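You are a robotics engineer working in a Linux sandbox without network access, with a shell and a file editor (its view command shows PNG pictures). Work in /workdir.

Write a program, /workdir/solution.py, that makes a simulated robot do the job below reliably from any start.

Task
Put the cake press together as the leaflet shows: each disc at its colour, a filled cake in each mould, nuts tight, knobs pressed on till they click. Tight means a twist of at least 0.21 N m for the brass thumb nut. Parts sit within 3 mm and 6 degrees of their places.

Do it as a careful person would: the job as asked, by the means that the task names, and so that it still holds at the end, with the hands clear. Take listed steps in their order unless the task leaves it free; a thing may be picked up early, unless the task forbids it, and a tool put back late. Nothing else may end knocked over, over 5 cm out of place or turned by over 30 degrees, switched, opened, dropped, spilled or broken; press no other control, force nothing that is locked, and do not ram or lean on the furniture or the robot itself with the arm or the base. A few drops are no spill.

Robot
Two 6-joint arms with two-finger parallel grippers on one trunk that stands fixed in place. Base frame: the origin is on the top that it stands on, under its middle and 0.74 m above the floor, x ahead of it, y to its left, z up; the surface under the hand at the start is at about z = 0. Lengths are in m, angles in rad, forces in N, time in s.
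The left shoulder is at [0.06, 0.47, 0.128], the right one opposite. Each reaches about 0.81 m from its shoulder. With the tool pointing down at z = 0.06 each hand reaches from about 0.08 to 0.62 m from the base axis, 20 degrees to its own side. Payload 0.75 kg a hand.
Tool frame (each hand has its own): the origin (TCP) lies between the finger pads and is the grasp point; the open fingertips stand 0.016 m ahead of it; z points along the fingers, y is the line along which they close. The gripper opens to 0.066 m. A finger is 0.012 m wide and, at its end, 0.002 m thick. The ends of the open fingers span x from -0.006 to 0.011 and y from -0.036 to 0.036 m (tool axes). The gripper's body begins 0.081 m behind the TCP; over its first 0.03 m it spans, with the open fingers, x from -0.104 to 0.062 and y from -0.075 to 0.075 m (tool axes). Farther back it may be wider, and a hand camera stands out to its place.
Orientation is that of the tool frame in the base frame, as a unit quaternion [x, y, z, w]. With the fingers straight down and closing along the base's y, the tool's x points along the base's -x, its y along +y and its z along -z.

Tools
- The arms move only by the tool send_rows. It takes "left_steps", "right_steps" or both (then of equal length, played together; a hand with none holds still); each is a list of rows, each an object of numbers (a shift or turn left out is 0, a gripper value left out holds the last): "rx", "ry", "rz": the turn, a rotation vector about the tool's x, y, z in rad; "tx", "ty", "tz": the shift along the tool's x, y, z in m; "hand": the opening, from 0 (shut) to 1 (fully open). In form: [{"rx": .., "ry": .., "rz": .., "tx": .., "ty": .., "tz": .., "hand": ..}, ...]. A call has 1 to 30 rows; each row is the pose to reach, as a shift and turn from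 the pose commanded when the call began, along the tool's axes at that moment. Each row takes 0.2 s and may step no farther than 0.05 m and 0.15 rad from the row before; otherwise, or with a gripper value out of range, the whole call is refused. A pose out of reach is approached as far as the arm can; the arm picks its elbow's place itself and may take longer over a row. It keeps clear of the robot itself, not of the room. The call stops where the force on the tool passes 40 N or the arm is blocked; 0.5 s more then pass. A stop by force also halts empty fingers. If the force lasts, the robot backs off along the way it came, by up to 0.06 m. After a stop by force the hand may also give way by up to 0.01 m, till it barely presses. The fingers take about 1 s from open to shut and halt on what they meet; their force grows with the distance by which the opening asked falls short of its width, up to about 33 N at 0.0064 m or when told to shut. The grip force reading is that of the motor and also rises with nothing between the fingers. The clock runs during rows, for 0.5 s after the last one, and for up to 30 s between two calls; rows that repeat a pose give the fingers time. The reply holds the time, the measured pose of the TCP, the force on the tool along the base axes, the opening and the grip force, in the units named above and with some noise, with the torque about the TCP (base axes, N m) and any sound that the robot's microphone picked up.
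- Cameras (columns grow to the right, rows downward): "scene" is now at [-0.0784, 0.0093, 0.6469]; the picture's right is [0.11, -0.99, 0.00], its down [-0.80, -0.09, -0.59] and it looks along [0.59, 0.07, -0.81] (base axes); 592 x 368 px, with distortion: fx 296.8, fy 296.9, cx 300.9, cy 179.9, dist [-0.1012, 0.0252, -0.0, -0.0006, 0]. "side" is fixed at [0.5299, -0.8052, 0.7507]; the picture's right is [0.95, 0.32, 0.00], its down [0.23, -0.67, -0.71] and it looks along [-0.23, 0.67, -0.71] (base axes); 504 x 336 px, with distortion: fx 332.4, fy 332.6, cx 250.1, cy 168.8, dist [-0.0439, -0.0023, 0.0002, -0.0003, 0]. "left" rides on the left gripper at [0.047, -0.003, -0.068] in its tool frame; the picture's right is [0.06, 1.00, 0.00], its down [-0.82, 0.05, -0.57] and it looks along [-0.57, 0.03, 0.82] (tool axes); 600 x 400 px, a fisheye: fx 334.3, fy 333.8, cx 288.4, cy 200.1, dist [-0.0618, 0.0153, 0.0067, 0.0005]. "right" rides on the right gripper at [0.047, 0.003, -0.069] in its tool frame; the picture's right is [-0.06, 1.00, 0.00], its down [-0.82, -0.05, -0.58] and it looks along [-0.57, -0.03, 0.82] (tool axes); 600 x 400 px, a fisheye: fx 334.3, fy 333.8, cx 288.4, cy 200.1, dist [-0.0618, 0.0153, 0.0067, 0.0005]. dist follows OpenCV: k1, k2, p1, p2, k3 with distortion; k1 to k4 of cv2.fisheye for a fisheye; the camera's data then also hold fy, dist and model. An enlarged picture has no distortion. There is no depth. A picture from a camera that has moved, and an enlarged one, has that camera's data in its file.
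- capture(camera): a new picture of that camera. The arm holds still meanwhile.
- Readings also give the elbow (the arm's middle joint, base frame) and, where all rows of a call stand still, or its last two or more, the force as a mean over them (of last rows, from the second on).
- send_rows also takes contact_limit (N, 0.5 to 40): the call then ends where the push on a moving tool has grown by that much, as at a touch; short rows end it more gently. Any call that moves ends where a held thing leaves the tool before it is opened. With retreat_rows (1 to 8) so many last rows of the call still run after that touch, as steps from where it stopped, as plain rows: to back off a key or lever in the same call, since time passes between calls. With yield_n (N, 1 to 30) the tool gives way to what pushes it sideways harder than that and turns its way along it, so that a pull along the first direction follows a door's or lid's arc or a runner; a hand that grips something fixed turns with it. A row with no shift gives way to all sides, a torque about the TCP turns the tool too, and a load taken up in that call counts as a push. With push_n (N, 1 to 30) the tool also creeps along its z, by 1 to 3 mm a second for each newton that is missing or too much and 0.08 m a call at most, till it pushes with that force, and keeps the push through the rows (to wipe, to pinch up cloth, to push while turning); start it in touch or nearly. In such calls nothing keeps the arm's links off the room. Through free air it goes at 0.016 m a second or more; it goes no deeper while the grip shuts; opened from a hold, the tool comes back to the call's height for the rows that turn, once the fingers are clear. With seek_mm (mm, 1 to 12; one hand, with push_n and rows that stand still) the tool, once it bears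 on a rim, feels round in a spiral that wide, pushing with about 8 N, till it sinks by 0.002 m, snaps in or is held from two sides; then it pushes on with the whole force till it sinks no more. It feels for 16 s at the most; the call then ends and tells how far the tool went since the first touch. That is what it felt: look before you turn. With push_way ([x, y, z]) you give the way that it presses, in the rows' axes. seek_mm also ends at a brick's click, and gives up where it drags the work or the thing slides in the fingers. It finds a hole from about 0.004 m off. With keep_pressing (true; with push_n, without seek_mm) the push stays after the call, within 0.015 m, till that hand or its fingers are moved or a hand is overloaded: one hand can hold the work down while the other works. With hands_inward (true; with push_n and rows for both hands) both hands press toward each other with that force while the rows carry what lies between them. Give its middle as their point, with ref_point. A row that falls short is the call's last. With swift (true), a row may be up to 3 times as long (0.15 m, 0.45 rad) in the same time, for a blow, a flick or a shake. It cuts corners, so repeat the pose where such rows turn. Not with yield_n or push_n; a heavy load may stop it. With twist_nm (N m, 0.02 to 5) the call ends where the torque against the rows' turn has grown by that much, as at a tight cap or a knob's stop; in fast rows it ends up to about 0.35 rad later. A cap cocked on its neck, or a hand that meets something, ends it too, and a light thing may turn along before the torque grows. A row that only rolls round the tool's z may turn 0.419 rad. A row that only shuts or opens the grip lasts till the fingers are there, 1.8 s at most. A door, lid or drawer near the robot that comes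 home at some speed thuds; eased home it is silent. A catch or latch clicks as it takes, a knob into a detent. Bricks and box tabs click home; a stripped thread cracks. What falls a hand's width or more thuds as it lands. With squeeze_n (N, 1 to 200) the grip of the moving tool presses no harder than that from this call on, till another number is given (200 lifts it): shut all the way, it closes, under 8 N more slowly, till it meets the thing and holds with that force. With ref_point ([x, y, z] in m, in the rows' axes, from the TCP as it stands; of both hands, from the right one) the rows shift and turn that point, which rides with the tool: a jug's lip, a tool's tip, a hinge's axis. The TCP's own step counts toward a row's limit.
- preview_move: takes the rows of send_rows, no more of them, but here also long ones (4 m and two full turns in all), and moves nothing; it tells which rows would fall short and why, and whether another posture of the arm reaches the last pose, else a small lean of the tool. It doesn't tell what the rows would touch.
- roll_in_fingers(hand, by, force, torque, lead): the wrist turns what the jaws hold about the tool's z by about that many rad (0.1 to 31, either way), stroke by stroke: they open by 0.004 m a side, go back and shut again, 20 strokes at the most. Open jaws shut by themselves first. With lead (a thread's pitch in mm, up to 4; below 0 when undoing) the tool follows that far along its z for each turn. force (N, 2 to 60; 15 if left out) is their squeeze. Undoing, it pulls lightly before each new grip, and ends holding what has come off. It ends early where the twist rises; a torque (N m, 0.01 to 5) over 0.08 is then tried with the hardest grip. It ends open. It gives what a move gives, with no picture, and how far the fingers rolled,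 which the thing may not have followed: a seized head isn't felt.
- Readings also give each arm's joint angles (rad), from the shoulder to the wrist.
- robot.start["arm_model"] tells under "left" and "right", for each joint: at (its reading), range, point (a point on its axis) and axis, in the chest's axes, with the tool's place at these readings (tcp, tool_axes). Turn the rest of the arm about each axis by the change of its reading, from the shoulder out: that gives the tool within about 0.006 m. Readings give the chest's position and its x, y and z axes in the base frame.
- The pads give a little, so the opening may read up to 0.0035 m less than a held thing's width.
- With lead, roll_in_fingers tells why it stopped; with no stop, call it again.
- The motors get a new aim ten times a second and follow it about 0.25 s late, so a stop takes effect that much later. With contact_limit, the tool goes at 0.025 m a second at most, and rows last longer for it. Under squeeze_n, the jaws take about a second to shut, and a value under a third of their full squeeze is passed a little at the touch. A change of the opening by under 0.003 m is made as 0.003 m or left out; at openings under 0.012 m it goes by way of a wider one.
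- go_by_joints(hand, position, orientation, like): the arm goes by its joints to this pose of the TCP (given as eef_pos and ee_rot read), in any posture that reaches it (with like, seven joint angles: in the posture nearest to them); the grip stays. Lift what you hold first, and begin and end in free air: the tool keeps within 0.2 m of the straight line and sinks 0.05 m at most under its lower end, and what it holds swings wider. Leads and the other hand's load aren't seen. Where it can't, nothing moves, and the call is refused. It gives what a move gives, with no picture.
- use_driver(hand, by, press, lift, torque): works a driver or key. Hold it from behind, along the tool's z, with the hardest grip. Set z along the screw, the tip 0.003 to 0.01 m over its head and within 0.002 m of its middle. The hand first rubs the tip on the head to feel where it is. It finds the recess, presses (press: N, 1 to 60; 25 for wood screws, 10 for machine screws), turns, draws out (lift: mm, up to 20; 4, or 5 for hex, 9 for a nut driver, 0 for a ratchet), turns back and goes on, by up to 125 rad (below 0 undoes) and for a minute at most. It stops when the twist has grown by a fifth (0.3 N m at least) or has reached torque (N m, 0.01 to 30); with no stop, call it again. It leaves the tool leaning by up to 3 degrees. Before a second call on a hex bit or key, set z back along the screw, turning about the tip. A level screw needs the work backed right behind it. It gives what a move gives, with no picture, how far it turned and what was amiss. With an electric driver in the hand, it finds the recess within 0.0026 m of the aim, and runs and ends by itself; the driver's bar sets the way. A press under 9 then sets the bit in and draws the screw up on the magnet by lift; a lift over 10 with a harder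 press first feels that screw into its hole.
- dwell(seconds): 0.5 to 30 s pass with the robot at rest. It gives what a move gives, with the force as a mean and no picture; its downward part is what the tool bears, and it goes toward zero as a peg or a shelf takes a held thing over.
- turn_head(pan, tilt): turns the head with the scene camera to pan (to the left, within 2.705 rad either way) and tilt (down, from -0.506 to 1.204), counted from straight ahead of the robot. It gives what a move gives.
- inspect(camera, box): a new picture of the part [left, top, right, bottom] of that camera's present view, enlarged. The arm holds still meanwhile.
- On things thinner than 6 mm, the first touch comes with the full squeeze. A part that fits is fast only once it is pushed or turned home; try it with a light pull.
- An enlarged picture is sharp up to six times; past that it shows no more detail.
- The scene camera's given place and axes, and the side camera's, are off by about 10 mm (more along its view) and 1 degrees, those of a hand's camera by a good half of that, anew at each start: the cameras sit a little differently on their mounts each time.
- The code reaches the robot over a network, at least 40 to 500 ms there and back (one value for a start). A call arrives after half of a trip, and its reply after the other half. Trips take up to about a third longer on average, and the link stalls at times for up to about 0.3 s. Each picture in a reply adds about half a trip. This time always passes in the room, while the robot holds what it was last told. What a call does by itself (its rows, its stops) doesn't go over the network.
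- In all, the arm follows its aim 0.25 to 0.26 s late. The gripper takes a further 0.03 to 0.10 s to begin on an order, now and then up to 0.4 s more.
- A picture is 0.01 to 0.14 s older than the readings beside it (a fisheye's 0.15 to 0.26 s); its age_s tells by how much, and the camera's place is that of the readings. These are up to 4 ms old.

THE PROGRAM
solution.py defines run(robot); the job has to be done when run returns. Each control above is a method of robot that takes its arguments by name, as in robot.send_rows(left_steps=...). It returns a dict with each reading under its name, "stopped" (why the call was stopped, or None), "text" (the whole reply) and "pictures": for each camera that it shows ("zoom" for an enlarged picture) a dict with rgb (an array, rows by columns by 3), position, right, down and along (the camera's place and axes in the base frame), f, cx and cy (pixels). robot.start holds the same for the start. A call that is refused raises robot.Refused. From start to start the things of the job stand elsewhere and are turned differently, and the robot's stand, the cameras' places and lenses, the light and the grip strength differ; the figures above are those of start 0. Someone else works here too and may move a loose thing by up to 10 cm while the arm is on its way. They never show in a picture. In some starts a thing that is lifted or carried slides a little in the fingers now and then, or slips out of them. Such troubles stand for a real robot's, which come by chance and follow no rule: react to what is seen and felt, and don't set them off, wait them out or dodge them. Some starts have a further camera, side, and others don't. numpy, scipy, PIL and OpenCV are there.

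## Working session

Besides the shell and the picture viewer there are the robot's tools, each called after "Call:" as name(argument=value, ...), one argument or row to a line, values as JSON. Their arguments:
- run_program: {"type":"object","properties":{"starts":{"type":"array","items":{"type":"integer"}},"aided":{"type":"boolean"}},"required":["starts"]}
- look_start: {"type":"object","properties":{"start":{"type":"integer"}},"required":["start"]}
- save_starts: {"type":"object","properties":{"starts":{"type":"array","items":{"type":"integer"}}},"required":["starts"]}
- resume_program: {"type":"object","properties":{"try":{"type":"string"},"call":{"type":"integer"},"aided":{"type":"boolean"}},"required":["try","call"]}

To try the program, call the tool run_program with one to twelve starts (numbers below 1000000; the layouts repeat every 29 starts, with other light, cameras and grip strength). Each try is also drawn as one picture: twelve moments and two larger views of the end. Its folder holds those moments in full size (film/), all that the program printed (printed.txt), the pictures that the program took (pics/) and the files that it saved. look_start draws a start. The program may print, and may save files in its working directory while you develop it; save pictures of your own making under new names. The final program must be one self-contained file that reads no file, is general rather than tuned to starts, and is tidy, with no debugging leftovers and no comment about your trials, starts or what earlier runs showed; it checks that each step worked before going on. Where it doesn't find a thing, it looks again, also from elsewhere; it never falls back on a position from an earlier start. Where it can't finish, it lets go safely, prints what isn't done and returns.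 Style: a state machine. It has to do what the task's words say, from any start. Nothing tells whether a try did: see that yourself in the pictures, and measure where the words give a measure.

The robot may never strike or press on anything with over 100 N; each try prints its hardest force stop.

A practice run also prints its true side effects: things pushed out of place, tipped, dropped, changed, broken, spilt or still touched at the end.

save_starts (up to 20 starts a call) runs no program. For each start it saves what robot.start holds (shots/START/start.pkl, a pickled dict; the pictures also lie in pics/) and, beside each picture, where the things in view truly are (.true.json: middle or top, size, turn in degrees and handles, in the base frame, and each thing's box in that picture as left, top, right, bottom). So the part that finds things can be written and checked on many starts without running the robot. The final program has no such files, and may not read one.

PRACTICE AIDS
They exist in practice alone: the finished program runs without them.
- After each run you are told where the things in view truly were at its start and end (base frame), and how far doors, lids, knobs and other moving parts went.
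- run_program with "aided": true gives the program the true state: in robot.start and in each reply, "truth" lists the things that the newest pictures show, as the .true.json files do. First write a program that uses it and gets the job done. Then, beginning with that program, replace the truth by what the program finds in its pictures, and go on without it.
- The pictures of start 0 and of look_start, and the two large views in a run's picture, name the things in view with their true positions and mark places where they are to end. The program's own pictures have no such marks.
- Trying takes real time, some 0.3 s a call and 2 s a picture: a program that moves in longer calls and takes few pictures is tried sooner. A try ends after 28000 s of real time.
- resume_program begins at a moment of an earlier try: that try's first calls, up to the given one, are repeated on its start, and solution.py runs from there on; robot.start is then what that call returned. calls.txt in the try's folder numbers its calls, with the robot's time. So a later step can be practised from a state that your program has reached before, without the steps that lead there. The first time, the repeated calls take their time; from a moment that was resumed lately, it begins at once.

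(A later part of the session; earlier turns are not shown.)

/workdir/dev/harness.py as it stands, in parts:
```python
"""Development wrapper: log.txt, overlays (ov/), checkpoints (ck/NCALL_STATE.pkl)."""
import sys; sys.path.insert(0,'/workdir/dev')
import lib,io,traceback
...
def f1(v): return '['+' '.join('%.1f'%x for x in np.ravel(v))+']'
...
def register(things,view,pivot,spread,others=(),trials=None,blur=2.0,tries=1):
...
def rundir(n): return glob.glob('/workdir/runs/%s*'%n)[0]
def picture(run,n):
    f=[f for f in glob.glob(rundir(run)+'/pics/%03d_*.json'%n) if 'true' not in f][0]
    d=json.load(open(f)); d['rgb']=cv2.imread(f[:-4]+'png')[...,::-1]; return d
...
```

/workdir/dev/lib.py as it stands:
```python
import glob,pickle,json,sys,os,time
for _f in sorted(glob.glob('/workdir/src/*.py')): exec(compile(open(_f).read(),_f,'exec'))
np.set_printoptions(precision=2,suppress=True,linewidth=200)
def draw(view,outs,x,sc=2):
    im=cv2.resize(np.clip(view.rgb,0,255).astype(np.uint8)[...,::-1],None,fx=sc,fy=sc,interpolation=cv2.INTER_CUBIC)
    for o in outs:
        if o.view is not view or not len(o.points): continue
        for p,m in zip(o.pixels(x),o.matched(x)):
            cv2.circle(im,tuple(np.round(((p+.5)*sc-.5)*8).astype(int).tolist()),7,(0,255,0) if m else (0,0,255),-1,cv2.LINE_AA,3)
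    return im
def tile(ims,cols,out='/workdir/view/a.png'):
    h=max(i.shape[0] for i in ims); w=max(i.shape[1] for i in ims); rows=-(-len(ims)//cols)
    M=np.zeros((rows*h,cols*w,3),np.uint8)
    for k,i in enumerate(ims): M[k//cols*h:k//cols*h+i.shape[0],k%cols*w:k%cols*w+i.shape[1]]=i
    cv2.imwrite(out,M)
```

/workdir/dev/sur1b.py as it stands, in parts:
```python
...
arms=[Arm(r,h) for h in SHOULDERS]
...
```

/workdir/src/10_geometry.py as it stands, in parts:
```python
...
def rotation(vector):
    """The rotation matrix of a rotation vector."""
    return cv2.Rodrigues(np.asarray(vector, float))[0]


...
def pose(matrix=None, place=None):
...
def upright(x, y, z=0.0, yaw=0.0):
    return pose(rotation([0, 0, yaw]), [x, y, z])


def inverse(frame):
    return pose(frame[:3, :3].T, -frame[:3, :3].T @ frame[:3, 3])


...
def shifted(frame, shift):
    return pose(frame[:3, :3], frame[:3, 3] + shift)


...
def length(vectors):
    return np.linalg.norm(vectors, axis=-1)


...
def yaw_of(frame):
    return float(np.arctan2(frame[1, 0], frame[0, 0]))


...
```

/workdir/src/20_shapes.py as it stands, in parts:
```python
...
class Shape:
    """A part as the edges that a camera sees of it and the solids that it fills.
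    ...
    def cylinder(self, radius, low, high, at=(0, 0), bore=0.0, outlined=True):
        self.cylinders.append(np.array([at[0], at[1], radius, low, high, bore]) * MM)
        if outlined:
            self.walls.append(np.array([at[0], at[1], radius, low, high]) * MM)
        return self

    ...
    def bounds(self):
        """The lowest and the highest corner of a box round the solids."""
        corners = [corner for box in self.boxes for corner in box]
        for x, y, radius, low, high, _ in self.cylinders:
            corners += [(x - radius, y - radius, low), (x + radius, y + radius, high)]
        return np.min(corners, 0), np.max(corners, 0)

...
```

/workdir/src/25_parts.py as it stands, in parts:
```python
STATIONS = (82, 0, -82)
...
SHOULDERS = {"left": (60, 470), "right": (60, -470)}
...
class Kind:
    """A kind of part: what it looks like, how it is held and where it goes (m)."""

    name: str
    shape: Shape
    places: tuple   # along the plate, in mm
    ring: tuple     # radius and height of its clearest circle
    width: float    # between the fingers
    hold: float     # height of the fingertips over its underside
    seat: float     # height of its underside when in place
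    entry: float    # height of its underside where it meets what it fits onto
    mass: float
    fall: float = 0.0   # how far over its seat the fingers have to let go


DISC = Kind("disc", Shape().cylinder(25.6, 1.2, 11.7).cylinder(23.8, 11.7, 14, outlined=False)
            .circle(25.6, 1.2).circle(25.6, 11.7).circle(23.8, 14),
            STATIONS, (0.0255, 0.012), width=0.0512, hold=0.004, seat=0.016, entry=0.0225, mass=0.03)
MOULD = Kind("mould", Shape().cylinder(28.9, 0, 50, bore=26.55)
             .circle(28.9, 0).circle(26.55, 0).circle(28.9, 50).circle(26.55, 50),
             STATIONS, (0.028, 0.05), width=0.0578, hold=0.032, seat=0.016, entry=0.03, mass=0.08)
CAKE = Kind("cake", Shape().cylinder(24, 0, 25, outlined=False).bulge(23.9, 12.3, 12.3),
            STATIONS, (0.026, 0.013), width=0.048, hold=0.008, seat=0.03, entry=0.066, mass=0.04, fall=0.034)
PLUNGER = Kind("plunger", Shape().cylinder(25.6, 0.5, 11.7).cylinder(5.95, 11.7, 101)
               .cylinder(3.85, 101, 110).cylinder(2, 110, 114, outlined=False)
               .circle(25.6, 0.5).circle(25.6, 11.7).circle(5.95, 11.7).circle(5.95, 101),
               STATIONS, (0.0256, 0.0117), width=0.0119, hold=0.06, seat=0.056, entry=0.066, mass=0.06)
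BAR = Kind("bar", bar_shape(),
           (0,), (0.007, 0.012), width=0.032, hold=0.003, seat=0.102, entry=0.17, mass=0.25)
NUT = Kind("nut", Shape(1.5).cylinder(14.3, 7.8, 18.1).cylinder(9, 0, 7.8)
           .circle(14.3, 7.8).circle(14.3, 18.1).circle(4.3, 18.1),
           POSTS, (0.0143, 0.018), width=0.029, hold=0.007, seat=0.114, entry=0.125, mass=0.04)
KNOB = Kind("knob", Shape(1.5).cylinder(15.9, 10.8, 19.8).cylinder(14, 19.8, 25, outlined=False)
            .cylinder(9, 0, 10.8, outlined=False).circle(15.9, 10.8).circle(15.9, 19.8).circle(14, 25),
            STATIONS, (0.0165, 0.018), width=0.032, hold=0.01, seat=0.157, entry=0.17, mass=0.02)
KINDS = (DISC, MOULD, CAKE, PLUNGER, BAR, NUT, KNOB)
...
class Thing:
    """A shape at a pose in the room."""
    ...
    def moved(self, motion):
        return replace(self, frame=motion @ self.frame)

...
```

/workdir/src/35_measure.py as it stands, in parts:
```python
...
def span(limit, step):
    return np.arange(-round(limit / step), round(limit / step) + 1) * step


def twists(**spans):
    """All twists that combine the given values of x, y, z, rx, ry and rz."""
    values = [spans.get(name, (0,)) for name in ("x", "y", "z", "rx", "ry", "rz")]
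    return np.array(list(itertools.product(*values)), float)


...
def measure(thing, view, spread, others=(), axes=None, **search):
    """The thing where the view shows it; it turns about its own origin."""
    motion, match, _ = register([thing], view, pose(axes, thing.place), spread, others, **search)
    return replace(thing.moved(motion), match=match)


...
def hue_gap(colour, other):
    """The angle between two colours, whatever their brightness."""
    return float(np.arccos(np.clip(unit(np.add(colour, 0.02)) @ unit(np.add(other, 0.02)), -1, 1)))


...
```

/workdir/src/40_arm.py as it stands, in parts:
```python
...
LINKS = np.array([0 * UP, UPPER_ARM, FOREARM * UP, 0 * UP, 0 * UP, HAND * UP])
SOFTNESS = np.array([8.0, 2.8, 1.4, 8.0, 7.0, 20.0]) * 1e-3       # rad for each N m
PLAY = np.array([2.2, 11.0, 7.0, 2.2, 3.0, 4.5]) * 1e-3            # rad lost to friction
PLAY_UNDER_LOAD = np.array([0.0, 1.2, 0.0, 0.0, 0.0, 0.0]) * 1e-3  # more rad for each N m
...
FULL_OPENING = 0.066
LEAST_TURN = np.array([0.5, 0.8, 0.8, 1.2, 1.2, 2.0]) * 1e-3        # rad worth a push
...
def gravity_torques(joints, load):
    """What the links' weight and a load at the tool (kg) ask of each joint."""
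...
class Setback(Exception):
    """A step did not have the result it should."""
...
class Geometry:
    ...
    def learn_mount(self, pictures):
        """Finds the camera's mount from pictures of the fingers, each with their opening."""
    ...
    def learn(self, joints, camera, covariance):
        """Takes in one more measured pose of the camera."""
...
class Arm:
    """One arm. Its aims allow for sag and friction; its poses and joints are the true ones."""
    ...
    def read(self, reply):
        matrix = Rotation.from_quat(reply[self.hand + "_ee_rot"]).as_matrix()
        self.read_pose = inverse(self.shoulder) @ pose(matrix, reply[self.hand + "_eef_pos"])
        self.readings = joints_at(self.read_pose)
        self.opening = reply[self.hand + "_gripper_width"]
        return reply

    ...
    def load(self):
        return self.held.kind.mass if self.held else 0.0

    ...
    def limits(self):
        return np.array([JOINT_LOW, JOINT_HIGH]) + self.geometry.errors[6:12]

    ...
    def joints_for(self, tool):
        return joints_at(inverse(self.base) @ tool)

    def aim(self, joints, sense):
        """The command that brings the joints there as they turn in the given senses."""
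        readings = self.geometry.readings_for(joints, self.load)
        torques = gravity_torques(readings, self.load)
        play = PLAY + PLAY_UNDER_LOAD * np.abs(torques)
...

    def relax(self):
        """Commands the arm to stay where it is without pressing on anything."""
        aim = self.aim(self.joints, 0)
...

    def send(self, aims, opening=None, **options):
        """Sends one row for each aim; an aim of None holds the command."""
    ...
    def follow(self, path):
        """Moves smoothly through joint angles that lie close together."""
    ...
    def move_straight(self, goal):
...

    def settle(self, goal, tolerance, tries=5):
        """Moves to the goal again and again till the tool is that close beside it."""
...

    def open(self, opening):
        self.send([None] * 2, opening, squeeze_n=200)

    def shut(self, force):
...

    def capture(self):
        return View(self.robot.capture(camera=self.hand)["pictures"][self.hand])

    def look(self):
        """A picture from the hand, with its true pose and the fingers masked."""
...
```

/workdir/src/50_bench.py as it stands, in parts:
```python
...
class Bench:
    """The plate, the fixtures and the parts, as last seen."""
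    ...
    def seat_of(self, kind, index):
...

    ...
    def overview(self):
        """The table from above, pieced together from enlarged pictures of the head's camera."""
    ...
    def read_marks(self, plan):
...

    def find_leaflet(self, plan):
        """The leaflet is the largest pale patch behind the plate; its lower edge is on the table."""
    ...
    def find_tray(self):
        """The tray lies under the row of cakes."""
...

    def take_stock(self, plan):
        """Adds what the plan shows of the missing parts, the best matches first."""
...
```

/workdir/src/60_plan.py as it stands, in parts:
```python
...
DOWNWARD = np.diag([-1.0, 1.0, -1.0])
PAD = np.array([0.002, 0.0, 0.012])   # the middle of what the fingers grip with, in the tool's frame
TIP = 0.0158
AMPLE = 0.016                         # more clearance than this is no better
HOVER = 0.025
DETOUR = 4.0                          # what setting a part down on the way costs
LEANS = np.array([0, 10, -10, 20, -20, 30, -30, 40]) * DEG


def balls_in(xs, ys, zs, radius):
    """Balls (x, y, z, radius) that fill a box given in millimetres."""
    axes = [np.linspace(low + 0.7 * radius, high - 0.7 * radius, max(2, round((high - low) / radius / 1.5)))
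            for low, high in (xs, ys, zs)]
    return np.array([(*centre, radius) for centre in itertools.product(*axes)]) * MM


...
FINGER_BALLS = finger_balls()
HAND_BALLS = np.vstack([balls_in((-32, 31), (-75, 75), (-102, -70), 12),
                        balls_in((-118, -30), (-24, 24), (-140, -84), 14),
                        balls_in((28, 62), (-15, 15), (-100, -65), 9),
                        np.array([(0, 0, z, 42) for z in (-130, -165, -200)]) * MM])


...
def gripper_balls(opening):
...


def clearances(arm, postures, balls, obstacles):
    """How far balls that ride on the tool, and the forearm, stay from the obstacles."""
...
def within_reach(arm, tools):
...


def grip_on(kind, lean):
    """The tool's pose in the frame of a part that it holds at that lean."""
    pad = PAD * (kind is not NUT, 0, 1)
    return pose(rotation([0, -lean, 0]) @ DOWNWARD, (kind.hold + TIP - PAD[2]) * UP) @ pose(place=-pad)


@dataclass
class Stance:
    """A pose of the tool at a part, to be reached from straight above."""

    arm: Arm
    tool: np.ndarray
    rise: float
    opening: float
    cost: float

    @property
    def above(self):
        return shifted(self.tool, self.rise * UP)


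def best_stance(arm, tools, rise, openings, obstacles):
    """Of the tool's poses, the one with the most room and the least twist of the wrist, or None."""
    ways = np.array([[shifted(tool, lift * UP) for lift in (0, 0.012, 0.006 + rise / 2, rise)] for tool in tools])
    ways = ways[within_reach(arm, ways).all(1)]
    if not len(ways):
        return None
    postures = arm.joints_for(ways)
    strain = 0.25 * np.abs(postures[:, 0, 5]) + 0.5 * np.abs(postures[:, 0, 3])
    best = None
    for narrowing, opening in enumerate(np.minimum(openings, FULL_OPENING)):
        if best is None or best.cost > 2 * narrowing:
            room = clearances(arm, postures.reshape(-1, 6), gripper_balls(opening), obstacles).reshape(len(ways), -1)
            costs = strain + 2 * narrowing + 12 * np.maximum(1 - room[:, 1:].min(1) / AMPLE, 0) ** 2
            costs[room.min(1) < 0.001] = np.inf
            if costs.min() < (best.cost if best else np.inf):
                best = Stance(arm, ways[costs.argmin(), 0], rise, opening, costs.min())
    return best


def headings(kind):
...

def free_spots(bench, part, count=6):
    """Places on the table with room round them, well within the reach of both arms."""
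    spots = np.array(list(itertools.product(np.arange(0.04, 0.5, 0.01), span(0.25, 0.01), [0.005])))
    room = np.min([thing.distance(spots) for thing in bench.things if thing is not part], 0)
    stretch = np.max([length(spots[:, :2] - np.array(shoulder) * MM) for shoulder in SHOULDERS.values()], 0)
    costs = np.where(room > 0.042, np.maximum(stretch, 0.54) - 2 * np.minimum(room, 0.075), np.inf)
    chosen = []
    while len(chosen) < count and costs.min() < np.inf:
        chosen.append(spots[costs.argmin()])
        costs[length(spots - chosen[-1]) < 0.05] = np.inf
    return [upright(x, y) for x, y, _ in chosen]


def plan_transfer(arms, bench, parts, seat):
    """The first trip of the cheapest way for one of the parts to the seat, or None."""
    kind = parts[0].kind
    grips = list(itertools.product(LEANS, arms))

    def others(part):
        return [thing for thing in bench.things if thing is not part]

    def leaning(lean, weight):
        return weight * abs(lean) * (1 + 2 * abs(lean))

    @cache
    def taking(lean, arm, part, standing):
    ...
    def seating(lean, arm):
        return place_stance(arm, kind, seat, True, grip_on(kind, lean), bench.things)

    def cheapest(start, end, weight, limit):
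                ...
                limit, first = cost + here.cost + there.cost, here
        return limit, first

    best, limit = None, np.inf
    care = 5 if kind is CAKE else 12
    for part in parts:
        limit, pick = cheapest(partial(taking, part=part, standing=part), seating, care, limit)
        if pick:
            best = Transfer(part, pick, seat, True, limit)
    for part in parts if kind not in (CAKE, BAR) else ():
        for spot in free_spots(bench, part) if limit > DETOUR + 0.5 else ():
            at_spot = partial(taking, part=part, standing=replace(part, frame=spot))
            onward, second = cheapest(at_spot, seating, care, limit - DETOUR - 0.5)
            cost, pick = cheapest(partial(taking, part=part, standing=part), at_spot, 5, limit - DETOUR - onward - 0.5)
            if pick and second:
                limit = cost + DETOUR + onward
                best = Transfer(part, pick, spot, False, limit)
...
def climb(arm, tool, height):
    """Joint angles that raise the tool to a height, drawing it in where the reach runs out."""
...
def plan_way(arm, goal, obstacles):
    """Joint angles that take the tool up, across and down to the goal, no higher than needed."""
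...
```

```bash
cd /workdir && python3 - <<'EOF'
import re
def sub(path, old, new):
    s=open(path).read(); assert s.count(old)==1,(path,old,s.count(old)); open(path,'w').write(s.replace(old,new))
A='src/40_arm.py'
sub(A,'''SOFTNESS = np.array([8.0, 2.8, 1.4, 8.0, 7.0, 20.0]) * 1e-3       # rad for each N m
''','''STIFFNESS = np.array([43.0, 265.0, 227.0, 78.0, 37.0, 10.4])       # N m for each rad off the aim
SOFTNESS = np.array([8.0, 2.8, 1.4, 8.0, 7.0, 20.0]) * 1e-3        # rad of sag for each N m of weight
''')
sub(A,'''    def open(self, opening):''','''    def bear_down(self, tool, force):
        """Pushes straight down from that pose of the tool with about that force."""
        joints = self.joints_for(tool)
        torques = gravity_torques(joints, force / 9.81) - gravity_torques(joints, 0)
        return self.send([self.aim(joints + torques / STIFFNESS, np.clip(torques, -1, 1))] * 3)

    def roll(self, angle, step, sink=0.0, **options):
        """Turns the last joint by the angle, a step in each row, while the tool sinks."""
        joints, count = self.joints, int(abs(angle) / step) + 1
        turns = self.joints_for(shifted(self.tool, -sink * UP)) - joints
        turns[5] = angle
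        sense = np.sign(turns) * (np.abs(turns) > LEAST_TURN)
        return self.send([self.aim(joints + turns * (row + 1) / count, sense) for row in range(count)],
                         swift=True, **options)

    def open(self, opening):''')
sub(A,'''    def capture(self):''','''    def grips(self, width):
        return 0.75 * width - 0.002 < self.opening < width + 0.002

    def capture(self):''')
P='src/60_plan.py'
sub(P,'''HAND_BALLS = np.vstack([balls_in((-32, 31), (-75, 75), (-102, -70), 12),
                        balls_in((-118, -30), (-24, 24), (-140, -84), 14),
                        balls_in((28, 62), (-15, 15), (-100, -65), 9),
                        np.array([(0, 0, z, 42) for z in (-130, -165, -200)]) * MM])
''','''RAIL = ((-32, 31), (-75, 75), (-102, -70))
BRACKET = ((-118, -30), (-24, 24), (-140, -84))
LENS = ((28, 62), (-15, 15), (-100, -65))
HAND_BALLS = np.vstack([balls_in(*RAIL, 12), balls_in(*BRACKET, 14), balls_in(*LENS, 9),
                        np.array([(0, 0, z, 42) for z in (-130, -165, -200)]) * MM])
GRIPPER = (Shape().box(*RAIL).box(*BRACKET).box(*LENS).cylinder(42, -240, -100)
           .box((-29, 27), (-45, 45), (-70, -37)).box((-21, 19), (-43, 43), (-37, -15))
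           .box((-13, 15), (-33, 33), (-15, 0)).box((-7, 12), (-25, 25), (0, 16)))
''')
s=open(P).read()
a=s.index('def grip_on'); b=s.index('def free_spots')
s=s[:a]+'''def grip_on(kind, lean):
    """The tool's pose in the frame of a part that it holds at that lean."""
    pad = PAD * (kind is not NUT, 0, 1)
    across = upright(0, 0, kind.hold + TIP - PAD[2], np.pi / 2 * (kind is BAR))
    return across @ pose(rotation([0, -lean, 0]) @ DOWNWARD) @ pose(place=-pad)


@dataclass
class Stance:
    """A pose of the tool at a part, and the poses that lead away from it into free air."""

    arm: Arm
    way: np.ndarray
    opening: float
    cost: float

    @property
    def tool(self):
        return self.way[0]

    @property
    def gate(self):
        return self.way[-1]


def upward(rise):
    return np.outer((0, 0.012, 0.006 + rise / 2, rise), UP)


def best_stance(arm, tools, shifts, openings, obstacles):
    """Of the tool's poses, the one with the most room and the least twist of the wrist, or None."""
    ways = np.array([[shifted(tool, shift) for shift in shifts] for tool in tools])
    ways = ways[within_reach(arm, ways).all(1)]
    if not len(ways):
        return None
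    postures = arm.joints_for(ways)
    strain = 0.25 * np.abs(postures[:, 0, 5]) + 0.5 * np.abs(postures[:, 0, 3])
    best = None
    for narrowing, opening in enumerate(np.minimum(openings, FULL_OPENING)):
        if best is None or best.cost > 2 * narrowing:
            room = clearances(arm, postures.reshape(-1, 6), gripper_balls(opening), obstacles).reshape(len(ways), -1)
            costs = strain + 2 * narrowing + 12 * np.maximum(1 - room[:, 1:].min(1) / AMPLE, 0) ** 2
            costs[room.min(1) < 0.001] = np.inf
            if costs.min() < (best.cost if best else np.inf):
                best = Stance(arm, ways[costs.argmin()], opening, costs.min())
    return best


def headings(kind):
    """The turns about a part's axis that leave it looking the same."""
    return [upright(0, 0, 0, angle * DEG) for angle in range(0, 360, 180 if kind is BAR else 10)]


def pick_stance(arm, part, lean, obstacles):
    kind = part.kind
    tools = [part.frame @ heading @ grip_on(kind, lean) for heading in headings(kind)]
    rise = part.shape.bounds()[1][2] - kind.hold + HOVER
    return best_stance(arm, tools, upward(rise), kind.width + np.array([0.014, 0.007]), obstacles)


def place_stance(arm, kind, goal, final, grip, obstacles):
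    goal = shifted(goal, final * kind.fall * UP)
    tools = [goal @ heading @ grip for heading in headings(kind)]
    rise = kind.entry + 0.012 - goal[2, 3] if final else HOVER
    return best_stance(arm, tools, upward(rise), kind.width + np.array([0.012, 0.007]), obstacles)


def brace_stance(arm, bench, index):
    """How the arm holds a plunger's rod from the front, with its fingertips just over the bar."""
    rod = bench.seated[PLUNGER, index]
    turn = rotation([0, -BRACE_LEAN, 0]) @ DOWNWARD
    height = BAR.seat + BAR.shape.bounds()[1][2] + BRACE_GAP - (turn @ (TIP_CORNER - BRACE_PAD))[2]
    tools = [bench.plate.frame @ upright(0, STATIONS[index] * MM, height, heading) @ pose(turn, -turn @ BRACE_PAD)
             for heading in span(30 * DEG, 5 * DEG)]
    shifts = [(0, 0, 0), (-0.015, 0, 0.015)] + [(-0.042, arm.side * y, 0.015) for y in np.linspace(0, 0.2, 6)]
    return best_stance(arm, tools, shifts, [0.03], [thing for thing in bench.things if thing is not rod])


@dataclass
class Transfer:
    """One trip of a part in one hand: to its seat (final), or to a free spot for a new grip."""

    part: Thing
    pick: Stance
    goal: np.ndarray
    final: bool
    cost: float
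    brace: Stance = None


def with_brace(things, brace):
    return things + [Thing(GRIPPER, tool) for tool in (brace.way if brace else ())]


'''+s[b:]
s=s.replace('''LEANS = np.array([0, 10, -10, 20, -20, 30, -30, 40]) * DEG
''','''LEANS = np.array([0, 10, -10, 20, -20, 30, -30, 40]) * DEG
TIP_CORNER = np.array([0.0083, 0.0, TIP])
BRACE_PAD = np.array([0.002, 0.0, 0.005])
BRACE_LEAN = 75 * DEG
BRACE_GAP = 0.003
''')
s=s.replace('''def plan_transfer(arms, bench, parts, seat):
    """The first trip of the cheapest way for one of the parts to the seat, or None."""
    kind = parts[0].kind
    grips = list(itertools.product(LEANS, arms))
''','''def plan_transfer(arms, bench, parts, index):
    """The first trip of the cheapest way for one of the parts to its seat, or None."""
    kind = parts[0].kind
    seat = bench.seat_of(kind, index)
    grips = list(itertools.product(LEANS, arms))
    braces = {arm: brace_stance(other, bench, index) for arm, other in (arms, arms[::-1]) if kind is KNOB}
''')
s=s.replace('''        return place_stance(arm, kind, seat, True, grip_on(kind, lean), bench.things)
''','''        if (kind is NUT and lean) or (kind is KNOB and not braces[arm]):
            return None
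        return place_stance(arm, kind, seat, True, grip_on(kind, lean), with_brace(bench.things, braces.get(arm)))
''')
s=s.replace("best = Transfer(part, pick, seat, True, limit)","best = Transfer(part, pick, seat, True, limit, braces.get(pick.arm))")
open(P,'w').write(s)
EOF
cat > src/70_machine.py <<'EOF'


# ---------------------------------------------------------------------------
# The state machine
# ---------------------------------------------------------------------------

State = Enum("State", "CLEAR_VIEW SURVEY CALIBRATE CHOOSE APPROACH GRASP CARRY ALIGN LOWER SCREW TIGHTEN "
                      "BRACE PRESS RELEASE VERIFY INSPECT RECOVER GIVE_UP DONE")

HEAD_TILT = 1.09
# Where a hand looks at the plate from to learn its geometry: x, y to its own side, z, pitch, roll.
LOOKOUTS = ((0.28, 0.36, 0.26, 0.0, 0.0), (0.43, 0.30, 0.21, 0.0, 0.25), (0.45, 0.14, 0.20, 0.2, 0.0),
            (0.30, 0.17, 0.27, 0.3, -0.25), (0.14, 0.24, 0.20, 0.0, 0.2), (0.16, 0.06, 0.23, 0.2, -0.2),
            (0.20, -0.03, 0.19, 0.0, 0.0))
JOBS = [(kind, index) for kind in KINDS for index in range(len(kind.places))]
PATIENCE = 6            # setbacks with one part before giving up
PITCH = 0.00125
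WRIST_FRICTION = 0.06   # N m of the torque reading that do not reach the nut
TIGHT = 0.21
AIMED_TORQUE = 0.27


def park_pose(arm):
    return pose(DOWNWARD, (0.28, 0.5 * arm.side, 0.288))


class Assembly:
    """Each state is the method of its name, and returns the next state."""

    def __init__(self, robot):
        self.robot = robot
        self.bench = Bench(robot)
        self.arms = [Arm(robot, hand) for hand in SHOULDERS]
        self.arm = None        # the arm at work; the other one is parked, or braces a rod
        self.job = None        # the kind of part and the index of the place that is being filled
        self.transfer = None
        self.stance = None
        self.brace = None
        self.fastened = False
        self.setbacks = Counter()
        self.state = State.CLEAR_VIEW

    def step(self):
        try:
            self.state = getattr(self, self.state.name.lower())()
        except (Setback, self.robot.Refused) as trouble:
            print(f"Setback in {self.state.name}: {trouble}")
            self.setbacks[self.job] += 1
            self.state = State.RECOVER if self.setbacks[self.job] < PATIENCE else State.GIVE_UP

    # -- Helpers -------------------------------------------------------------

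    def travel(self, arm, goal):
        hands = [Thing(GRIPPER, other.tool) for other in self.arms if other is not arm]
        arm.relax()
        arm.follow(plan_way(arm, goal, self.bench.things + hands))

    def use(self, arm):
        """Parks the arm at work, unless it is this one."""
        if self.arm not in (arm, None):
            self.travel(self.arm, park_pose(self.arm))
        self.arm = arm

    def find_part(self):
        """Measures the part that is to be taken, and moves the stance with it."""
        part, turning = self.transfer.part, self.transfer.part.kind is BAR
        trials = twists(x=span(0.008, 0.001), y=span(0.008, 0.001), rz=span(3 * DEG * turning, DEG))
        seen = measure(part, self.arm.look(), (0.01, 0.01, 0.0005, 0, 0, 0.1 * turning), self.bench.things,
                       trials=trials)
        if seen.match < 0.4:
            self.bench.loose.remove(part)
            raise Setback(f"the {part.kind.name} is not where it was")
        self.stance = replace(self.stance, way=seen.frame @ inverse(part.frame) @ self.stance.way)
        part.frame = seen.frame

    def find_held(self, view):
        """Measures how the part sits in the fingers."""
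        arm, kind, tool = self.arm, self.arm.held.kind, self.arm.tool
        if not arm.grips(kind.width):
            raise Setback(f"the {kind.name} has slipped out of the fingers")
        spread = (0.005, 0.0005, 0.005, 0.005, 0.1 * (kind is not NUT), 0.02 * (kind is BAR))
        part = measure(arm.held.moved(tool), view, (0.003, 0, 0, 0, 0, 0) if kind is CAKE else spread,
                       axes=tool[:3, :3], trials=twists(x=span(0.004, 0.0005), z=span(0.004, 0.001)))
        if part.match < (0.3 if kind is CAKE else 0.4):
            raise Setback(f"the {kind.name} is not in the fingers as it was")
        arm.held = part.moved(inverse(tool))

    def find_plate(self, arm, view, landmarks=()):
        """Corrects the arm's geometry here by how the plate and other landmarks lie in the picture."""
        others = self.bench.things + ([arm.held.moved(arm.tool)] if arm.held else [])
        spread = (0.002, 0.002, 0.001, 0.001, 0.001, 0.003)
        motion, match, _ = register([self.bench.plate, *landmarks], view, pose(place=view.camera[:3, 3]), spread,
                                    others, twists(x=span(0.003, 0.001), y=span(0.003, 0.001)))
        if match > 0.4:
            arm.drift = inverse(motion) @ arm.drift
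            view.camera = inverse(motion) @ view.camera

    def tool_over(self, seat, height):
        """The tool's pose that holds the part upright at a height over its seat."""
        part = self.arm.tool @ self.arm.held.frame
        yaw = yaw_of(part)
        if self.arm.held.kind is BAR:
            yaw = yaw_of(seat) + np.pi * round((yaw - yaw_of(seat)) / np.pi)
        return upright(*seat[:2, 3], seat[2, 3] + height, yaw) @ inverse(self.arm.held.frame)

    def aim_point(self):
        """Where the held part has to go: onto the part that receives it, if there is one."""
        kind, index = self.job
        receiver = {MOULD: DISC, CAKE: MOULD, PLUNGER: MOULD}.get(kind)
        goal = self.transfer.goal.copy()
        if receiver and self.transfer.final:
            goal[:2, 3] = self.bench.seated[receiver, index].place[:2]
        return goal

    def hand_over(self):
        """Notes that the held part now rests where it is."""
        part = self.transfer.part = self.arm.held.moved(self.arm.tool)
        self.bench.loose.append(part)
        self.arm.held = None

    def regrip_nut(self, forward=0.0):
        """Lets go of the nut, rolls the wrist back and centres on it. Returns its height over its seat."""
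        arm, nut, seat = self.arm, self.transfer.part, self.transfer.goal
        arm.open(NUT.width + 0.01)
        arm.roll(arm.limits[0, 5] + 0.03 - arm.joints[5], 0.4)
        nut.frame = upright(*seat[:2, 3], nut.place[2])
        seen = measure(nut, arm.look(), (0.001, 0.001, 0.01, 0, 0, 0), trials=twists(z=span(0.005, 0.0005)))
        if seen.match < 0.35:
            raise Setback("the nut does not sit straight on its stud")
        nut.frame = seen.frame
        arm.settle(upright(*nut.place, yaw_of(arm.tool) + np.pi) @ upright(forward, 0) @ grip_on(NUT, 0), 0.8 * MM, 3)
        return nut.place[2] - seat[2, 3]

    def withdraw_brace(self):
        if self.brace:
            arm = self.brace.arm
            arm.relax()
            arm.open(self.brace.opening)
            nearest = length(self.brace.way[:, :3, 3] - arm.tool[:3, 3]).argmin()
            arm.follow(arm.joints_for(self.brace.way[nearest:]))
            self.travel(arm, park_pose(arm))
            self.brace = None

    # -- States --------------------------------------------------------------

    def clear_view(self):
        for arm in self.arms:
            arm.read(self.robot.go_by_joints(hand=arm.hand, position=park_pose(arm)[:3, 3].tolist(),
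                                             orientation=[0, 1, 0, 0]))
        self.robot.turn_head(pan=0.0, tilt=HEAD_TILT)
        return State.SURVEY

    def survey(self):
        bench = self.bench
        first = bench.plate is None
        self.use(None)
        plan = bench.overview()
        bench.loose = []
        if first:
            bench.read_marks(plan)
            bench.find_leaflet(plan)
        bench.take_stock(plan)
        if first:
            bench.find_tray()
        return State.CALIBRATE

    def calibrate(self):
        for arm in self.arms[::-1]:
            if len(arm.geometry.sightings) >= 5:
                continue
            self.use(arm)
            pictures = []
            for opening in (0.02, FULL_OPENING):
                arm.open(opening)
                pictures.append((arm.capture(), arm.opening))
            arm.geometry.learn_mount(pictures)
            for x, y, z, pitch, roll in LOOKOUTS:
                place = np.array([x, y * arm.side, z])
                way = self.bench.plate.place - place
                turn = Rotation.from_euler("ZYX", (np.arctan2(way[1], way[0]), pitch, roll * arm.side))
                self.travel(arm, pose(turn.as_matrix() @ DOWNWARD, place))
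                view = arm.look()
                limit = (9 if len(arm.geometry.sightings) < 1 else 3) * DEG
                trials = twists(rx=span(limit, 0.5 * DEG), ry=span(limit, 0.5 * DEG),
                                rz=span(limit / 2, 1.5 * DEG), z=span(limit / 12, 0.012))
                landmarks = [self.bench.plate, *self.bench.loose]
                motion, match, covariance = register(landmarks, view, view.camera, [0.02] * 3 + [0.1] * 3,
                                                     self.bench.things, trials, 3, 3)
                if match > 0.5:
                    arm.geometry.learn(arm.readings, inverse(motion) @ view.camera, covariance)
            if len(arm.geometry.sightings) < 5:
                raise Setback(f"the {arm.hand} hand's camera did not make out the table")
        return State.CHOOSE

    def choose(self):
        bench = self.bench
        jobs = [job for job in JOBS if job not in bench.seated]
        if not jobs:
            return State.INSPECT
        kind, index = self.job = jobs[0]
        parts = [part for part in bench.loose if part.kind is kind]
        if kind is DISC:
            parts = [part for part in parts
                     if np.argmin([hue_gap(part.colour, mark) for mark in bench.marks]) == index]
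        for arm in self.arms:
            arm.drift = np.eye(4)
        self.fastened = False
        self.transfer = parts and plan_transfer(self.arms, bench, parts, index)
        if not self.transfer:
            raise Setback(f"no {kind.name} can be taken")
        return State.APPROACH

    def approach(self):
        self.stance = self.transfer.pick
        self.use(self.stance.arm)
        self.arm.open(self.stance.opening)
        self.travel(self.arm, self.stance.gate)
        self.find_part()
        self.arm.settle(shifted(self.stance.gate, (0.005 - HOVER) * UP), 1.2 * MM)
        self.find_part()
        return State.GRASP

    def grasp(self):
        arm, part = self.arm, self.transfer.part
        arm.settle(self.stance.tool, 0.8 * MM)
        arm.shut(3 if part.kind is CAKE else 200)
        if not arm.grips(part.kind.width):
            raise Setback(f"the fingers missed the {part.kind.name}")
        self.bench.loose.remove(part)
        arm.held = part.moved(inverse(arm.tool))
        arm.held.frame[1, 3] = 0
        arm.move_straight(shifted(arm.tool, 0.015 * UP))
        return State.CARRY

    def carry(self):
        arm, transfer = self.arm, self.transfer
        self.find_held(arm.look())
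        stance = place_stance(arm, arm.held.kind, transfer.goal, transfer.final, inverse(arm.held.frame),
                              with_brace(self.bench.things, transfer.brace))
        if stance is None:
            raise Setback(f"the {arm.held.kind.name} cannot be set down as it is held")
        self.stance = stance
        self.travel(arm, stance.gate)
        return State.ALIGN

    def align(self):
        arm, kind, final = self.arm, self.arm.held.kind, self.transfer.final
        for _ in range(1 + final):
            view = arm.look()
            if final:
                self.find_plate(arm, view)
            self.find_held(view)
            arm.settle(self.tool_over(self.aim_point(), (kind.entry - kind.seat) * final + 0.003),
                       (0.5 if final else 2) * MM)
        return State.LOWER

    def lower(self):
        arm, kind, final = self.arm, self.arm.held.kind, self.transfer.final
        goal = self.tool_over(self.aim_point(), (kind.fall + kind.perch) * final - 0.001)
        arm.move_straight(goal)
        if arm.tool[2, 3] - goal[2, 3] > 0.003:
            arm.settle(goal, 1.5 * MM, 3)
        if arm.tool[2, 3] - goal[2, 3] > 0.003:
            raise Setback(f"the {kind.name} does not go down into its place")
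        self.hand_over()
        return {NUT: State.SCREW, KNOB: State.BRACE}.get(kind, State.RELEASE) if final else State.RELEASE

    def screw(self):
        """Runs the nut down stroke by stroke till it meets the bar."""
        arm, height = self.arm, NUT.perch
        for _ in range(16):
            near = height < PITCH + 0.0006
            arm.shut(200 if near else 12)
            angle = min(arm.limits[1, 5] - 0.03 - arm.joints[5], 4.4 if near else 6)
            reply = arm.roll(angle, 0.15 if near else 0.4, 0.8 * PITCH * angle / (2 * np.pi), twist_nm=0.07)
            if near and reply["stopped"]:
                return State.TIGHTEN
            height = self.regrip_nut()
        raise Setback("the nut does not run down")

    def tighten(self):
        """Twists on in small steps till the wrist reads enough torque, or the fingers slip round."""
        arm = self.arm
        self.regrip_nut(PAD[0])
        arm.shut(200)
        joints, torques, reached = arm.joints, [0.0, 0.0], 0.0
        while reached < AIMED_TORQUE and len(torques) < 50:
            joints[5] += 0.018
            torques.append(arm.send([arm.aim(joints, 0)] * 2)[arm.hand + "_moment"][2] - WRIST_FRICTION)
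            reached = max(reached, np.mean(torques[-3:]))
        self.fastened = reached > TIGHT + 0.02
        return State.RELEASE

    def brace_rod(self):
        """The other hand clamps the rod and rests on the bar, so that the push stays off the cake."""
        stance = self.brace = self.transfer.brace
        arm = stance.arm
        arm.open(stance.opening)
        self.travel(arm, stance.gate)
        arm.follow(arm.joints_for(stance.way[:1:-1]))
        self.find_plate(arm, arm.look(), self.bench.seated.values())
        arm.move_straight(stance.way[1])
        arm.settle(stance.tool, 1.0 * MM)
        arm.move_straight(shifted(stance.tool, -(BRACE_GAP + 0.002) * UP))
        arm.shut(200)
        if not arm.grips(PLUNGER.width):
            raise Setback("the fingers missed the plunger's rod")
        return State.PRESS

    def press(self):
        """Bears down on the knob a little harder each time, till it is heard to snap on."""
        arm, start = self.arm, self.arm.tool
        for force in range(4, 33, 2):
            reply = arm.bear_down(start, force)
            self.fastened = any(sound in reply["text"] for sound in ("snap", "click"))
            if self.fastened or reply["stopped"] or arm.tool[2, 3] < start[2, 3] - 0.005:
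                break
        arm.relax()
        self.withdraw_brace()
        return State.RELEASE

    def release(self):
        arm, part = self.arm, self.transfer.part
        arm.open(self.stance.opening)
        top = part.place[2] + part.shape.bounds()[1][2]
        arm.follow(climb(arm, arm.tool, top + TIP + 0.015))
        return State.VERIFY

    def verify(self):
        part, goal = self.transfer.part, self.transfer.goal
        part.frame = upright(*part.place[:2], goal[2, 3], yaw_of(part.frame))
        view = self.arm.look()
        if self.transfer.final:
            self.find_plate(self.arm, view)
        tilt = 0.02 * (part.kind in (PLUNGER, BAR))
        seen = measure(part, view, (0.003, 0.003, 0.002, tilt, tilt, 0.02 * (part.kind is BAR)), self.bench.things,
                       trials=twists(x=span(0.003, 0.001), y=span(0.003, 0.001)))
        part.frame = seen.frame
        if self.transfer.final:
            self.bench.loose.remove(part)
            self.bench.seated[self.job] = part
        return State.CHOOSE

    def inspect(self):
        self.use(None)
        return State.DONE

    def recover(self):
        return State.DONE

    def give_up(self):
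        return State.DONE


def run(robot):
    assembly = Assembly(robot)
    while assembly.state is not State.DONE:
        assembly.step()
EOF
sed -i 's/"BRACE PRESS/"BRACE_ROD PRESS/; s/KNOB: State.BRACE}/KNOB: State.BRACE_ROD}/' src/70_machine.py
python3 - <<'EOF'
p='/workdir/src/25_parts.py'; s=open(p).read()
s=s.replace('''    fall: float = 0.0   # how far over its seat the fingers have to let go
''','''    fall: float = 0.0    # how far over its seat the fingers have to let go
    perch: float = 0.0   # how far over its seat it rests till it is screwed or pressed home
''').replace("entry=0.125, mass=0.04)","entry=0.125, mass=0.04, perch=0.0075)").replace("entry=0.17, mass=0.02)","entry=0.17, mass=0.02, perch=0.002)")
open(p,'w').write(s)
EOF
cat dev/sur1b.py; cat > dev/br1.py <<'EOF'
import sys; sys.path.insert(0,'/workdir/dev')
from harness import *
A,_=load(rundir('017')+'/ck/0539_CHOOSE.pkl'); B=A.bench
print([(p.kind.name,f1(p.place*1000)) for p in B.loose])
y0=B.plate.place[1]
for y in (-.085,-.04,0,.04,.085):
    d=upright(0,y-B.plate.place[1])
    for t in {B.plate,*[v for k,v in B.seated.items() if k!=(NUT,1)]}: t.frame=d@t.frame
    for i in range(3):
        t=time.time(); T=plan_transfer(A.arms,B,[p for p in B.loose if p.kind is KNOB],i); out=''
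        for arm,other in (A.arms,A.arms[::-1]):
            b=brace_stance(other,B,i)
            if b:
                ss=[place_stance(arm,KNOB,B.seat_of(KNOB,i),True,grip_on(KNOB,l),with_brace(B.things,b)) for l in (0,10*DEG)]
                out+=' | %s: brace %.1f h%.0f q%s seat %s'%(arm.hand,b.cost,np.arctan2(b.tool[1,2],b.tool[0,2])/DEG,f1(other.joints_for(b.tool)),[round(s.cost,1) if s else None for s in ss])
        print('%.3f'%B.seat_of(KNOB,i)[1,3],T and (T.pick.arm.hand[0],T.final,round(T.cost,1)),out.replace('np.float64',''))
EOF
python3 dev/br1.py
```

```text
from oct1 import *
cors=pickle.load(open('oct1.pkl','rb'))
class Fake:
    def __init__(s,k): s.t=tiles(k); s.start=pickle.load(open(f'/workdir/shots/{k}/start.pkl','rb'))
    def inspect(s,**kw): return {'pictures':{'zoom':s.t.pop(0)}}
s=9; r=Fake(s); b=Bench(r); plan=b.overview(); b.read_marks(plan); b.find_leaflet(plan); b.take_stock(plan); b.find_tray()
arms=[Arm(r,h) for h in SHOULDERS]
for kind in KINDS:
  for i in range(len(kind.places)):
    for rep in range(3):
        t=time.time(); parts=[p for p in b.loose if p.kind is kind and (kind is not DISC or np.argmin([hue_gap(p.colour,m) for m in b.marks])==i)]
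        T=plan_transfer(arms,b,parts,b.seat_of(kind,i))
        if T is None: print(kind.name,i,'NONE'); T=Transfer(parts[0],None,b.seat_of(kind,i),True,0)
        else: print(kind.name,i,T.pick.arm.hand,T.final or T.goal[:2,3],'lean %.0f cost %.1f pick %.1f t %.1f'%(180-lean_of(T.pick.tool)/DEG,T.cost,T.pick.cost,time.time()-t))
        T.part.frame=T.goal
        if T.final: b.loose.remove(T.part); b.seated[kind,i]=T.part; break
[('nut', '[154.8 -195.5 0.0]'), ('knob', '[88.9 249.8 -0.0]'), ('knob', '[166.3 210.6 -0.0]')]
-0.003 ('l', True, np.float64(7.9))  | left: brace 1.1 h-20 q[1.5 0.8 1.1 -1.2 1.7 2.0] seat [None, None] | right: brace 1.1 h30 q[-1.4 1.0 0.8 1.2 1.9 -1.9] seat [None, None]
-0.085 ('l', False, np.float64(7.7))  | left: brace 1.1 h-30 q[1.4 0.7 1.4 -1.1 1.8 2.2] seat [None, None] | right: brace 1.4 h-20 q[-1.5 0.7 1.4 1.6 1.0 -2.0] seat [None, (2.9)]
-0.167 ('l', False, np.float64(7.7))  | left: brace 1.2 h-30 q[1.4 0.4 1.8 -1.1 1.7 2.3] seat [None, None] | right: brace 1.2 h-20 q[-1.5 1.0 0.8 1.4 1.1 -1.7] seat [None, (3.0)]
0.042 ('l', True, np.float64(3.7))  | left: brace 1.1 h-20 q[1.5 1.0 0.7 -1.3 1.8 1.8] seat [None, None] | right: brace 1.1 h30 q[-1.4 0.8 1.2 1.2 1.8 -2.1] seat [None, None]
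-0.040 ('l', False, np.float64(7.5))  | left: brace 1.1 h-30 q[1.5 0.8 1.2 -1.2 1.8 2.1] seat [None, None] | right: brace 1.1 h20 q[-1.5 1.0 0.8 1.3 1.8 -1.8] seat [None, None]
-0.122 ('l', False, np.float64(7.7))  | left: brace 1.1 h-30 q[1.4 0.6 1.6 -1.1 1.7 2.3] seat [None, None] | right: brace 1.3 h-20 q[-1.5 0.8 1.2 1.5 1.1 -1.9] seat [None, (3.0)]
0.082 ('l', True, np.float64(3.5))  | left: brace 1.3 h20 q[1.5 0.7 1.4 -1.6 1.1 2.0] seat [None, (2.9)] | right: brace 1.1 h30 q[-1.4 0.7 1.4 1.2 1.8 -2.2] seat [None, None]
0.000 ('l', True, np.float64(9.4))  | left: brace 1.1 h-30 q[1.5 1.0 0.8 -1.2 1.9 1.9] seat [None, None] | right: brace 1.1 h20 q[-1.5 0.8 1.1 1.2 1.7 -2.0] seat [None, None]
-0.082 ('l', False, np.float64(7.7))  | left: brace 1.1 h-30 q[1.4 0.7 1.4 -1.1 1.8 2.2] seat [None, None] | right: brace 1.4 h-20 q[-1.5 0.6 1.4 1.6 1.0 -2.0] seat [None, (2.9)]
0.122 ('l', True, np.float64(3.5))  | left: brace 1.2 h20 q[1.5 0.8 1.2 -1.5 1.1 1.9] seat [None, (3.0)] | right: brace 1.2 h30 q[-1.4 0.5 1.6 1.1 1.7 -2.3] seat [None, None]
0.040 ('l', True, np.float64(3.7))  | left: brace 1.1 h-20 q[1.5 1.0 0.7 -1.3 1.8 1.8] seat [None, None] | right: brace 1.2 h20 q[-1.5 0.7 1.4 1.2 1.6 -2.1] seat [None, None]
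-0.042 ('l', False, np.float64(7.5))  | left: brace 1.1 h-30 q[1.5 0.8 1.2 -1.2 1.8 2.1] seat [None, None] | right: brace 1.1 h20 q[-1.5 1.0 0.7 1.3 1.8 -1.8] seat [None, None]
0.167 ('l', True, np.float64(3.4))  | left: brace 1.1 h20 q[1.5 1.0 0.8 -1.4 1.1 1.7] seat [None, (3.0)] | right: brace 1.2 h30 q[-1.4 0.4 1.8 1.1 1.7 -2.3] seat [None, None]
0.085 ('l', True, np.float64(3.5))  | left: brace 1.3 h20 q[1.5 0.7 1.4 -1.6 1.1 2.0] seat [None, (2.9)] | right: brace 1.2 h20 q[-1.4 0.6 1.6 1.2 1.6 -2.2] seat [None, None]
0.003 ('l', True, np.float64(9.4))  | left: brace 1.1 h-30 q[1.5 1.0 0.8 -1.2 1.9 1.9] seat [None, None] | right: brace 1.1 h30 q[-1.4 0.9 0.9 1.2 1.9 -1.9] seat [None, None]
```

```bash
cd /workdir && cat > dev/ed.py <<'EOF'
import glob
def sub(n, old, new):
    path=glob.glob('/workdir/src/%s*'%n)[0]
    s=open(path).read(); assert s.count(old)==1,(path,old[:70],s.count(old)); open(path,'w').write(s.replace(old,new))
def between(n, a, b, new):
    """replace from the start of a up to (not including) b"""
    path=glob.glob('/workdir/src/%s*'%n)[0]
    s=open(path).read(); assert s.count(a)==1,(path,a,s.count(a)); i=s.index(a); j=s.index(b,i+len(a)) if b else len(s); open(path,'w').write(s[:i]+new+s[j:])
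EOF
cat > dev/show.py <<'EOF'
import sys,glob,ast
for f in sorted(glob.glob('/workdir/src/*.py')):
    s=open(f).read(); L=s.split('\n')
    for n in ast.walk(ast.parse(s)):
        if isinstance(n,(ast.FunctionDef,ast.ClassDef)) and n.name in sys.argv[1:]: print('#',f[13:15]); print('\n'.join(L[n.lineno-1:n.end_lineno]))
EOF
cd dev; python3 - <<'EOF'
from ed import *
sub('60','''BRACKET = ((-118, -30), (-24, 24), (-140, -84))
''','''BRACKET = ((-102, -30), (-24, 24), (-140, -84))
BRACKET_END = ((-120, -90), (-24, 24), (-140, -98))
''')
between('60','HAND_BALLS = np','           .box((-29','''HAND_BALLS = np.vstack([balls_in(*RAIL, 12), balls_in(*BRACKET, 14), balls_in(*BRACKET_END, 14), balls_in(*LENS, 9),
                        np.array([(0, 0, z, 42) for z in (-130, -165, -200)]) * MM])
GRIPPER = (Shape().box(*RAIL).box(*BRACKET).box(*BRACKET_END).box(*LENS).cylinder(42, -240, -100)
''')
between('60','TIP_CORNER = np','\n\ndef balls_in','''BRACE_PAD = np.array([0.002, 0.0, 0.005])
BRACE_LEAN = 83 * DEG
BRACE_HEIGHT = 0.128                  # of the pads, with the fingers just over the bar
''')
between('60','    height = BAR.seat + BAR','             for heading in span(30','''    tools = [bench.plate.frame @ upright(0, STATIONS[index] * MM, BRACE_HEIGHT, heading) @ pose(turn, -turn @ BRACE_PAD)
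''')
sub('70','''        arm.move_straight(shifted(stance.tool, -(BRACE_GAP + 0.002) * UP))
''','''        for _ in range(4):
            height = arm.tool[2, 3]
            arm.bear_down(shifted(stance.tool, (height - stance.tool[2, 3]) * UP), 3)
            if arm.tool[2, 3] > height - MM:
                break
''')
EOF
python3 br1.py | cut -c1-150
```

```text
[('nut', '[154.8 -195.5 0.0]'), ('knob', '[88.9 249.8 -0.0]'), ('knob', '[166.3 210.6 -0.0]')]
-0.003 ('l', True, np.float64(3.2))  | left: brace 1.5 h20 q[1.5 0.5 1.9 -1.8 1.2 2.4] seat [None, (0.3)] | right: brace 1.4 h30 q[-1.5 1.0 0.8 1.3 1.
-0.085 ('l', False, np.float64(4.5))  | left: brace 1.3 h-5 q[1.5 0.5 1.9 -1.5 1.5 2.3] seat [None, None] | right: brace 2.0 h-30 q[-1.4 0.6 1.6 1.9 1
-0.167 ('l', False, np.float64(4.5))  | left: brace 1.2 h-30 q[1.4 0.5 1.8 -1.2 1.8 2.4] seat [None, None] | right: brace 1.7 h-30 q[-1.4 0.9 1.1 1.7 
0.042 ('l', True, np.float64(0.2))  | left: brace 1.5 h25 q[1.5 0.6 1.7 -1.9 1.1 2.3] seat [(0.2), (0.3)] | right: brace 1.3 h30 q[-1.4 0.8 1.2 1.3 1.
-0.040 ('l', True, np.float64(4.7))  | left: brace 1.3 h-30 q[1.5 0.9 1.2 -1.3 1.9 2.1] seat [None, (1.8)] | right: brace 1.9 h-25 q[-1.4 0.5 1.8 1.9 
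-0.122 ('l', False, np.float64(4.5))  | left: brace 1.3 h-15 q[1.5 0.5 1.9 -1.4 1.6 2.4] seat [None, None] | right: brace 1.8 h-30 q[-1.4 0.7 1.4 1.8 
0.082 ('l', True, np.float64(0.2))  | left: brace 1.6 h30 q[1.4 0.6 1.6 -1.9 1.0 2.3] seat [(0.2), (0.3)] | right: brace 1.3 h30 q[-1.4 0.7 1.4 1.2 1.
0.000 ('l', True, np.float64(1.4))  | left: brace 1.3 h-30 q[1.5 1.0 0.8 -1.3 1.9 1.9] seat [(1.4), (0.7)] | right: brace 1.3 h30 q[-1.5 1.0 0.8 1.3 1
-0.082 ('l', False, np.float64(4.5))  | left: brace 1.3 h-30 q[1.5 0.7 1.4 -1.2 1.8 2.2] seat [None, None] | right: brace 1.9 h-30 q[-1.4 0.6 1.6 1.9 
0.122 ('l', True, np.float64(0.2))  | left: brace 1.6 h30 q[1.5 0.7 1.4 -1.8 1.0 2.2] seat [(0.2), (0.3)] | right: brace 1.3 h15 q[-1.5 0.5 1.9 1.4 1.
0.040 ('l', True, np.float64(0.2))  | left: brace 1.5 h25 q[1.5 0.5 1.8 -1.9 1.1 2.3] seat [(0.2), (0.3)] | right: brace 1.3 h30 q[-1.4 0.8 1.2 1.3 1.
-0.042 ('l', False, np.float64(4.5))  | left: brace 1.3 h-30 q[1.5 0.8 1.2 -1.3 1.9 2.1] seat [None, None] | right: brace 1.8 h-25 q[-1.4 0.5 1.8 1.9 
0.167 ('l', True, np.float64(0.2))  | left: brace 1.7 h30 q[1.5 0.9 1.1 -1.7 0.9 2.0] seat [(0.2), (0.4)] | right: brace 1.2 h30 q[-1.4 0.5 1.8 1.2 1.
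0.085 ('l', True, np.float64(0.2))  | left: brace 1.7 h30 q[1.4 0.6 1.6 -1.9 1.0 2.3] seat [(0.2), (0.3)] | right: brace 1.3 h5 q[-1.5 0.5 1.9 1.5 1.5
0.003 ('l', True, np.float64(0.0))  | left: brace 1.4 h-30 q[1.5 1.0 0.8 -1.3 1.9 1.9] seat [(0.0), (0.7)] | right: brace 1.3 h30 q[-1.5 1.0 0.9 1.3 1
```

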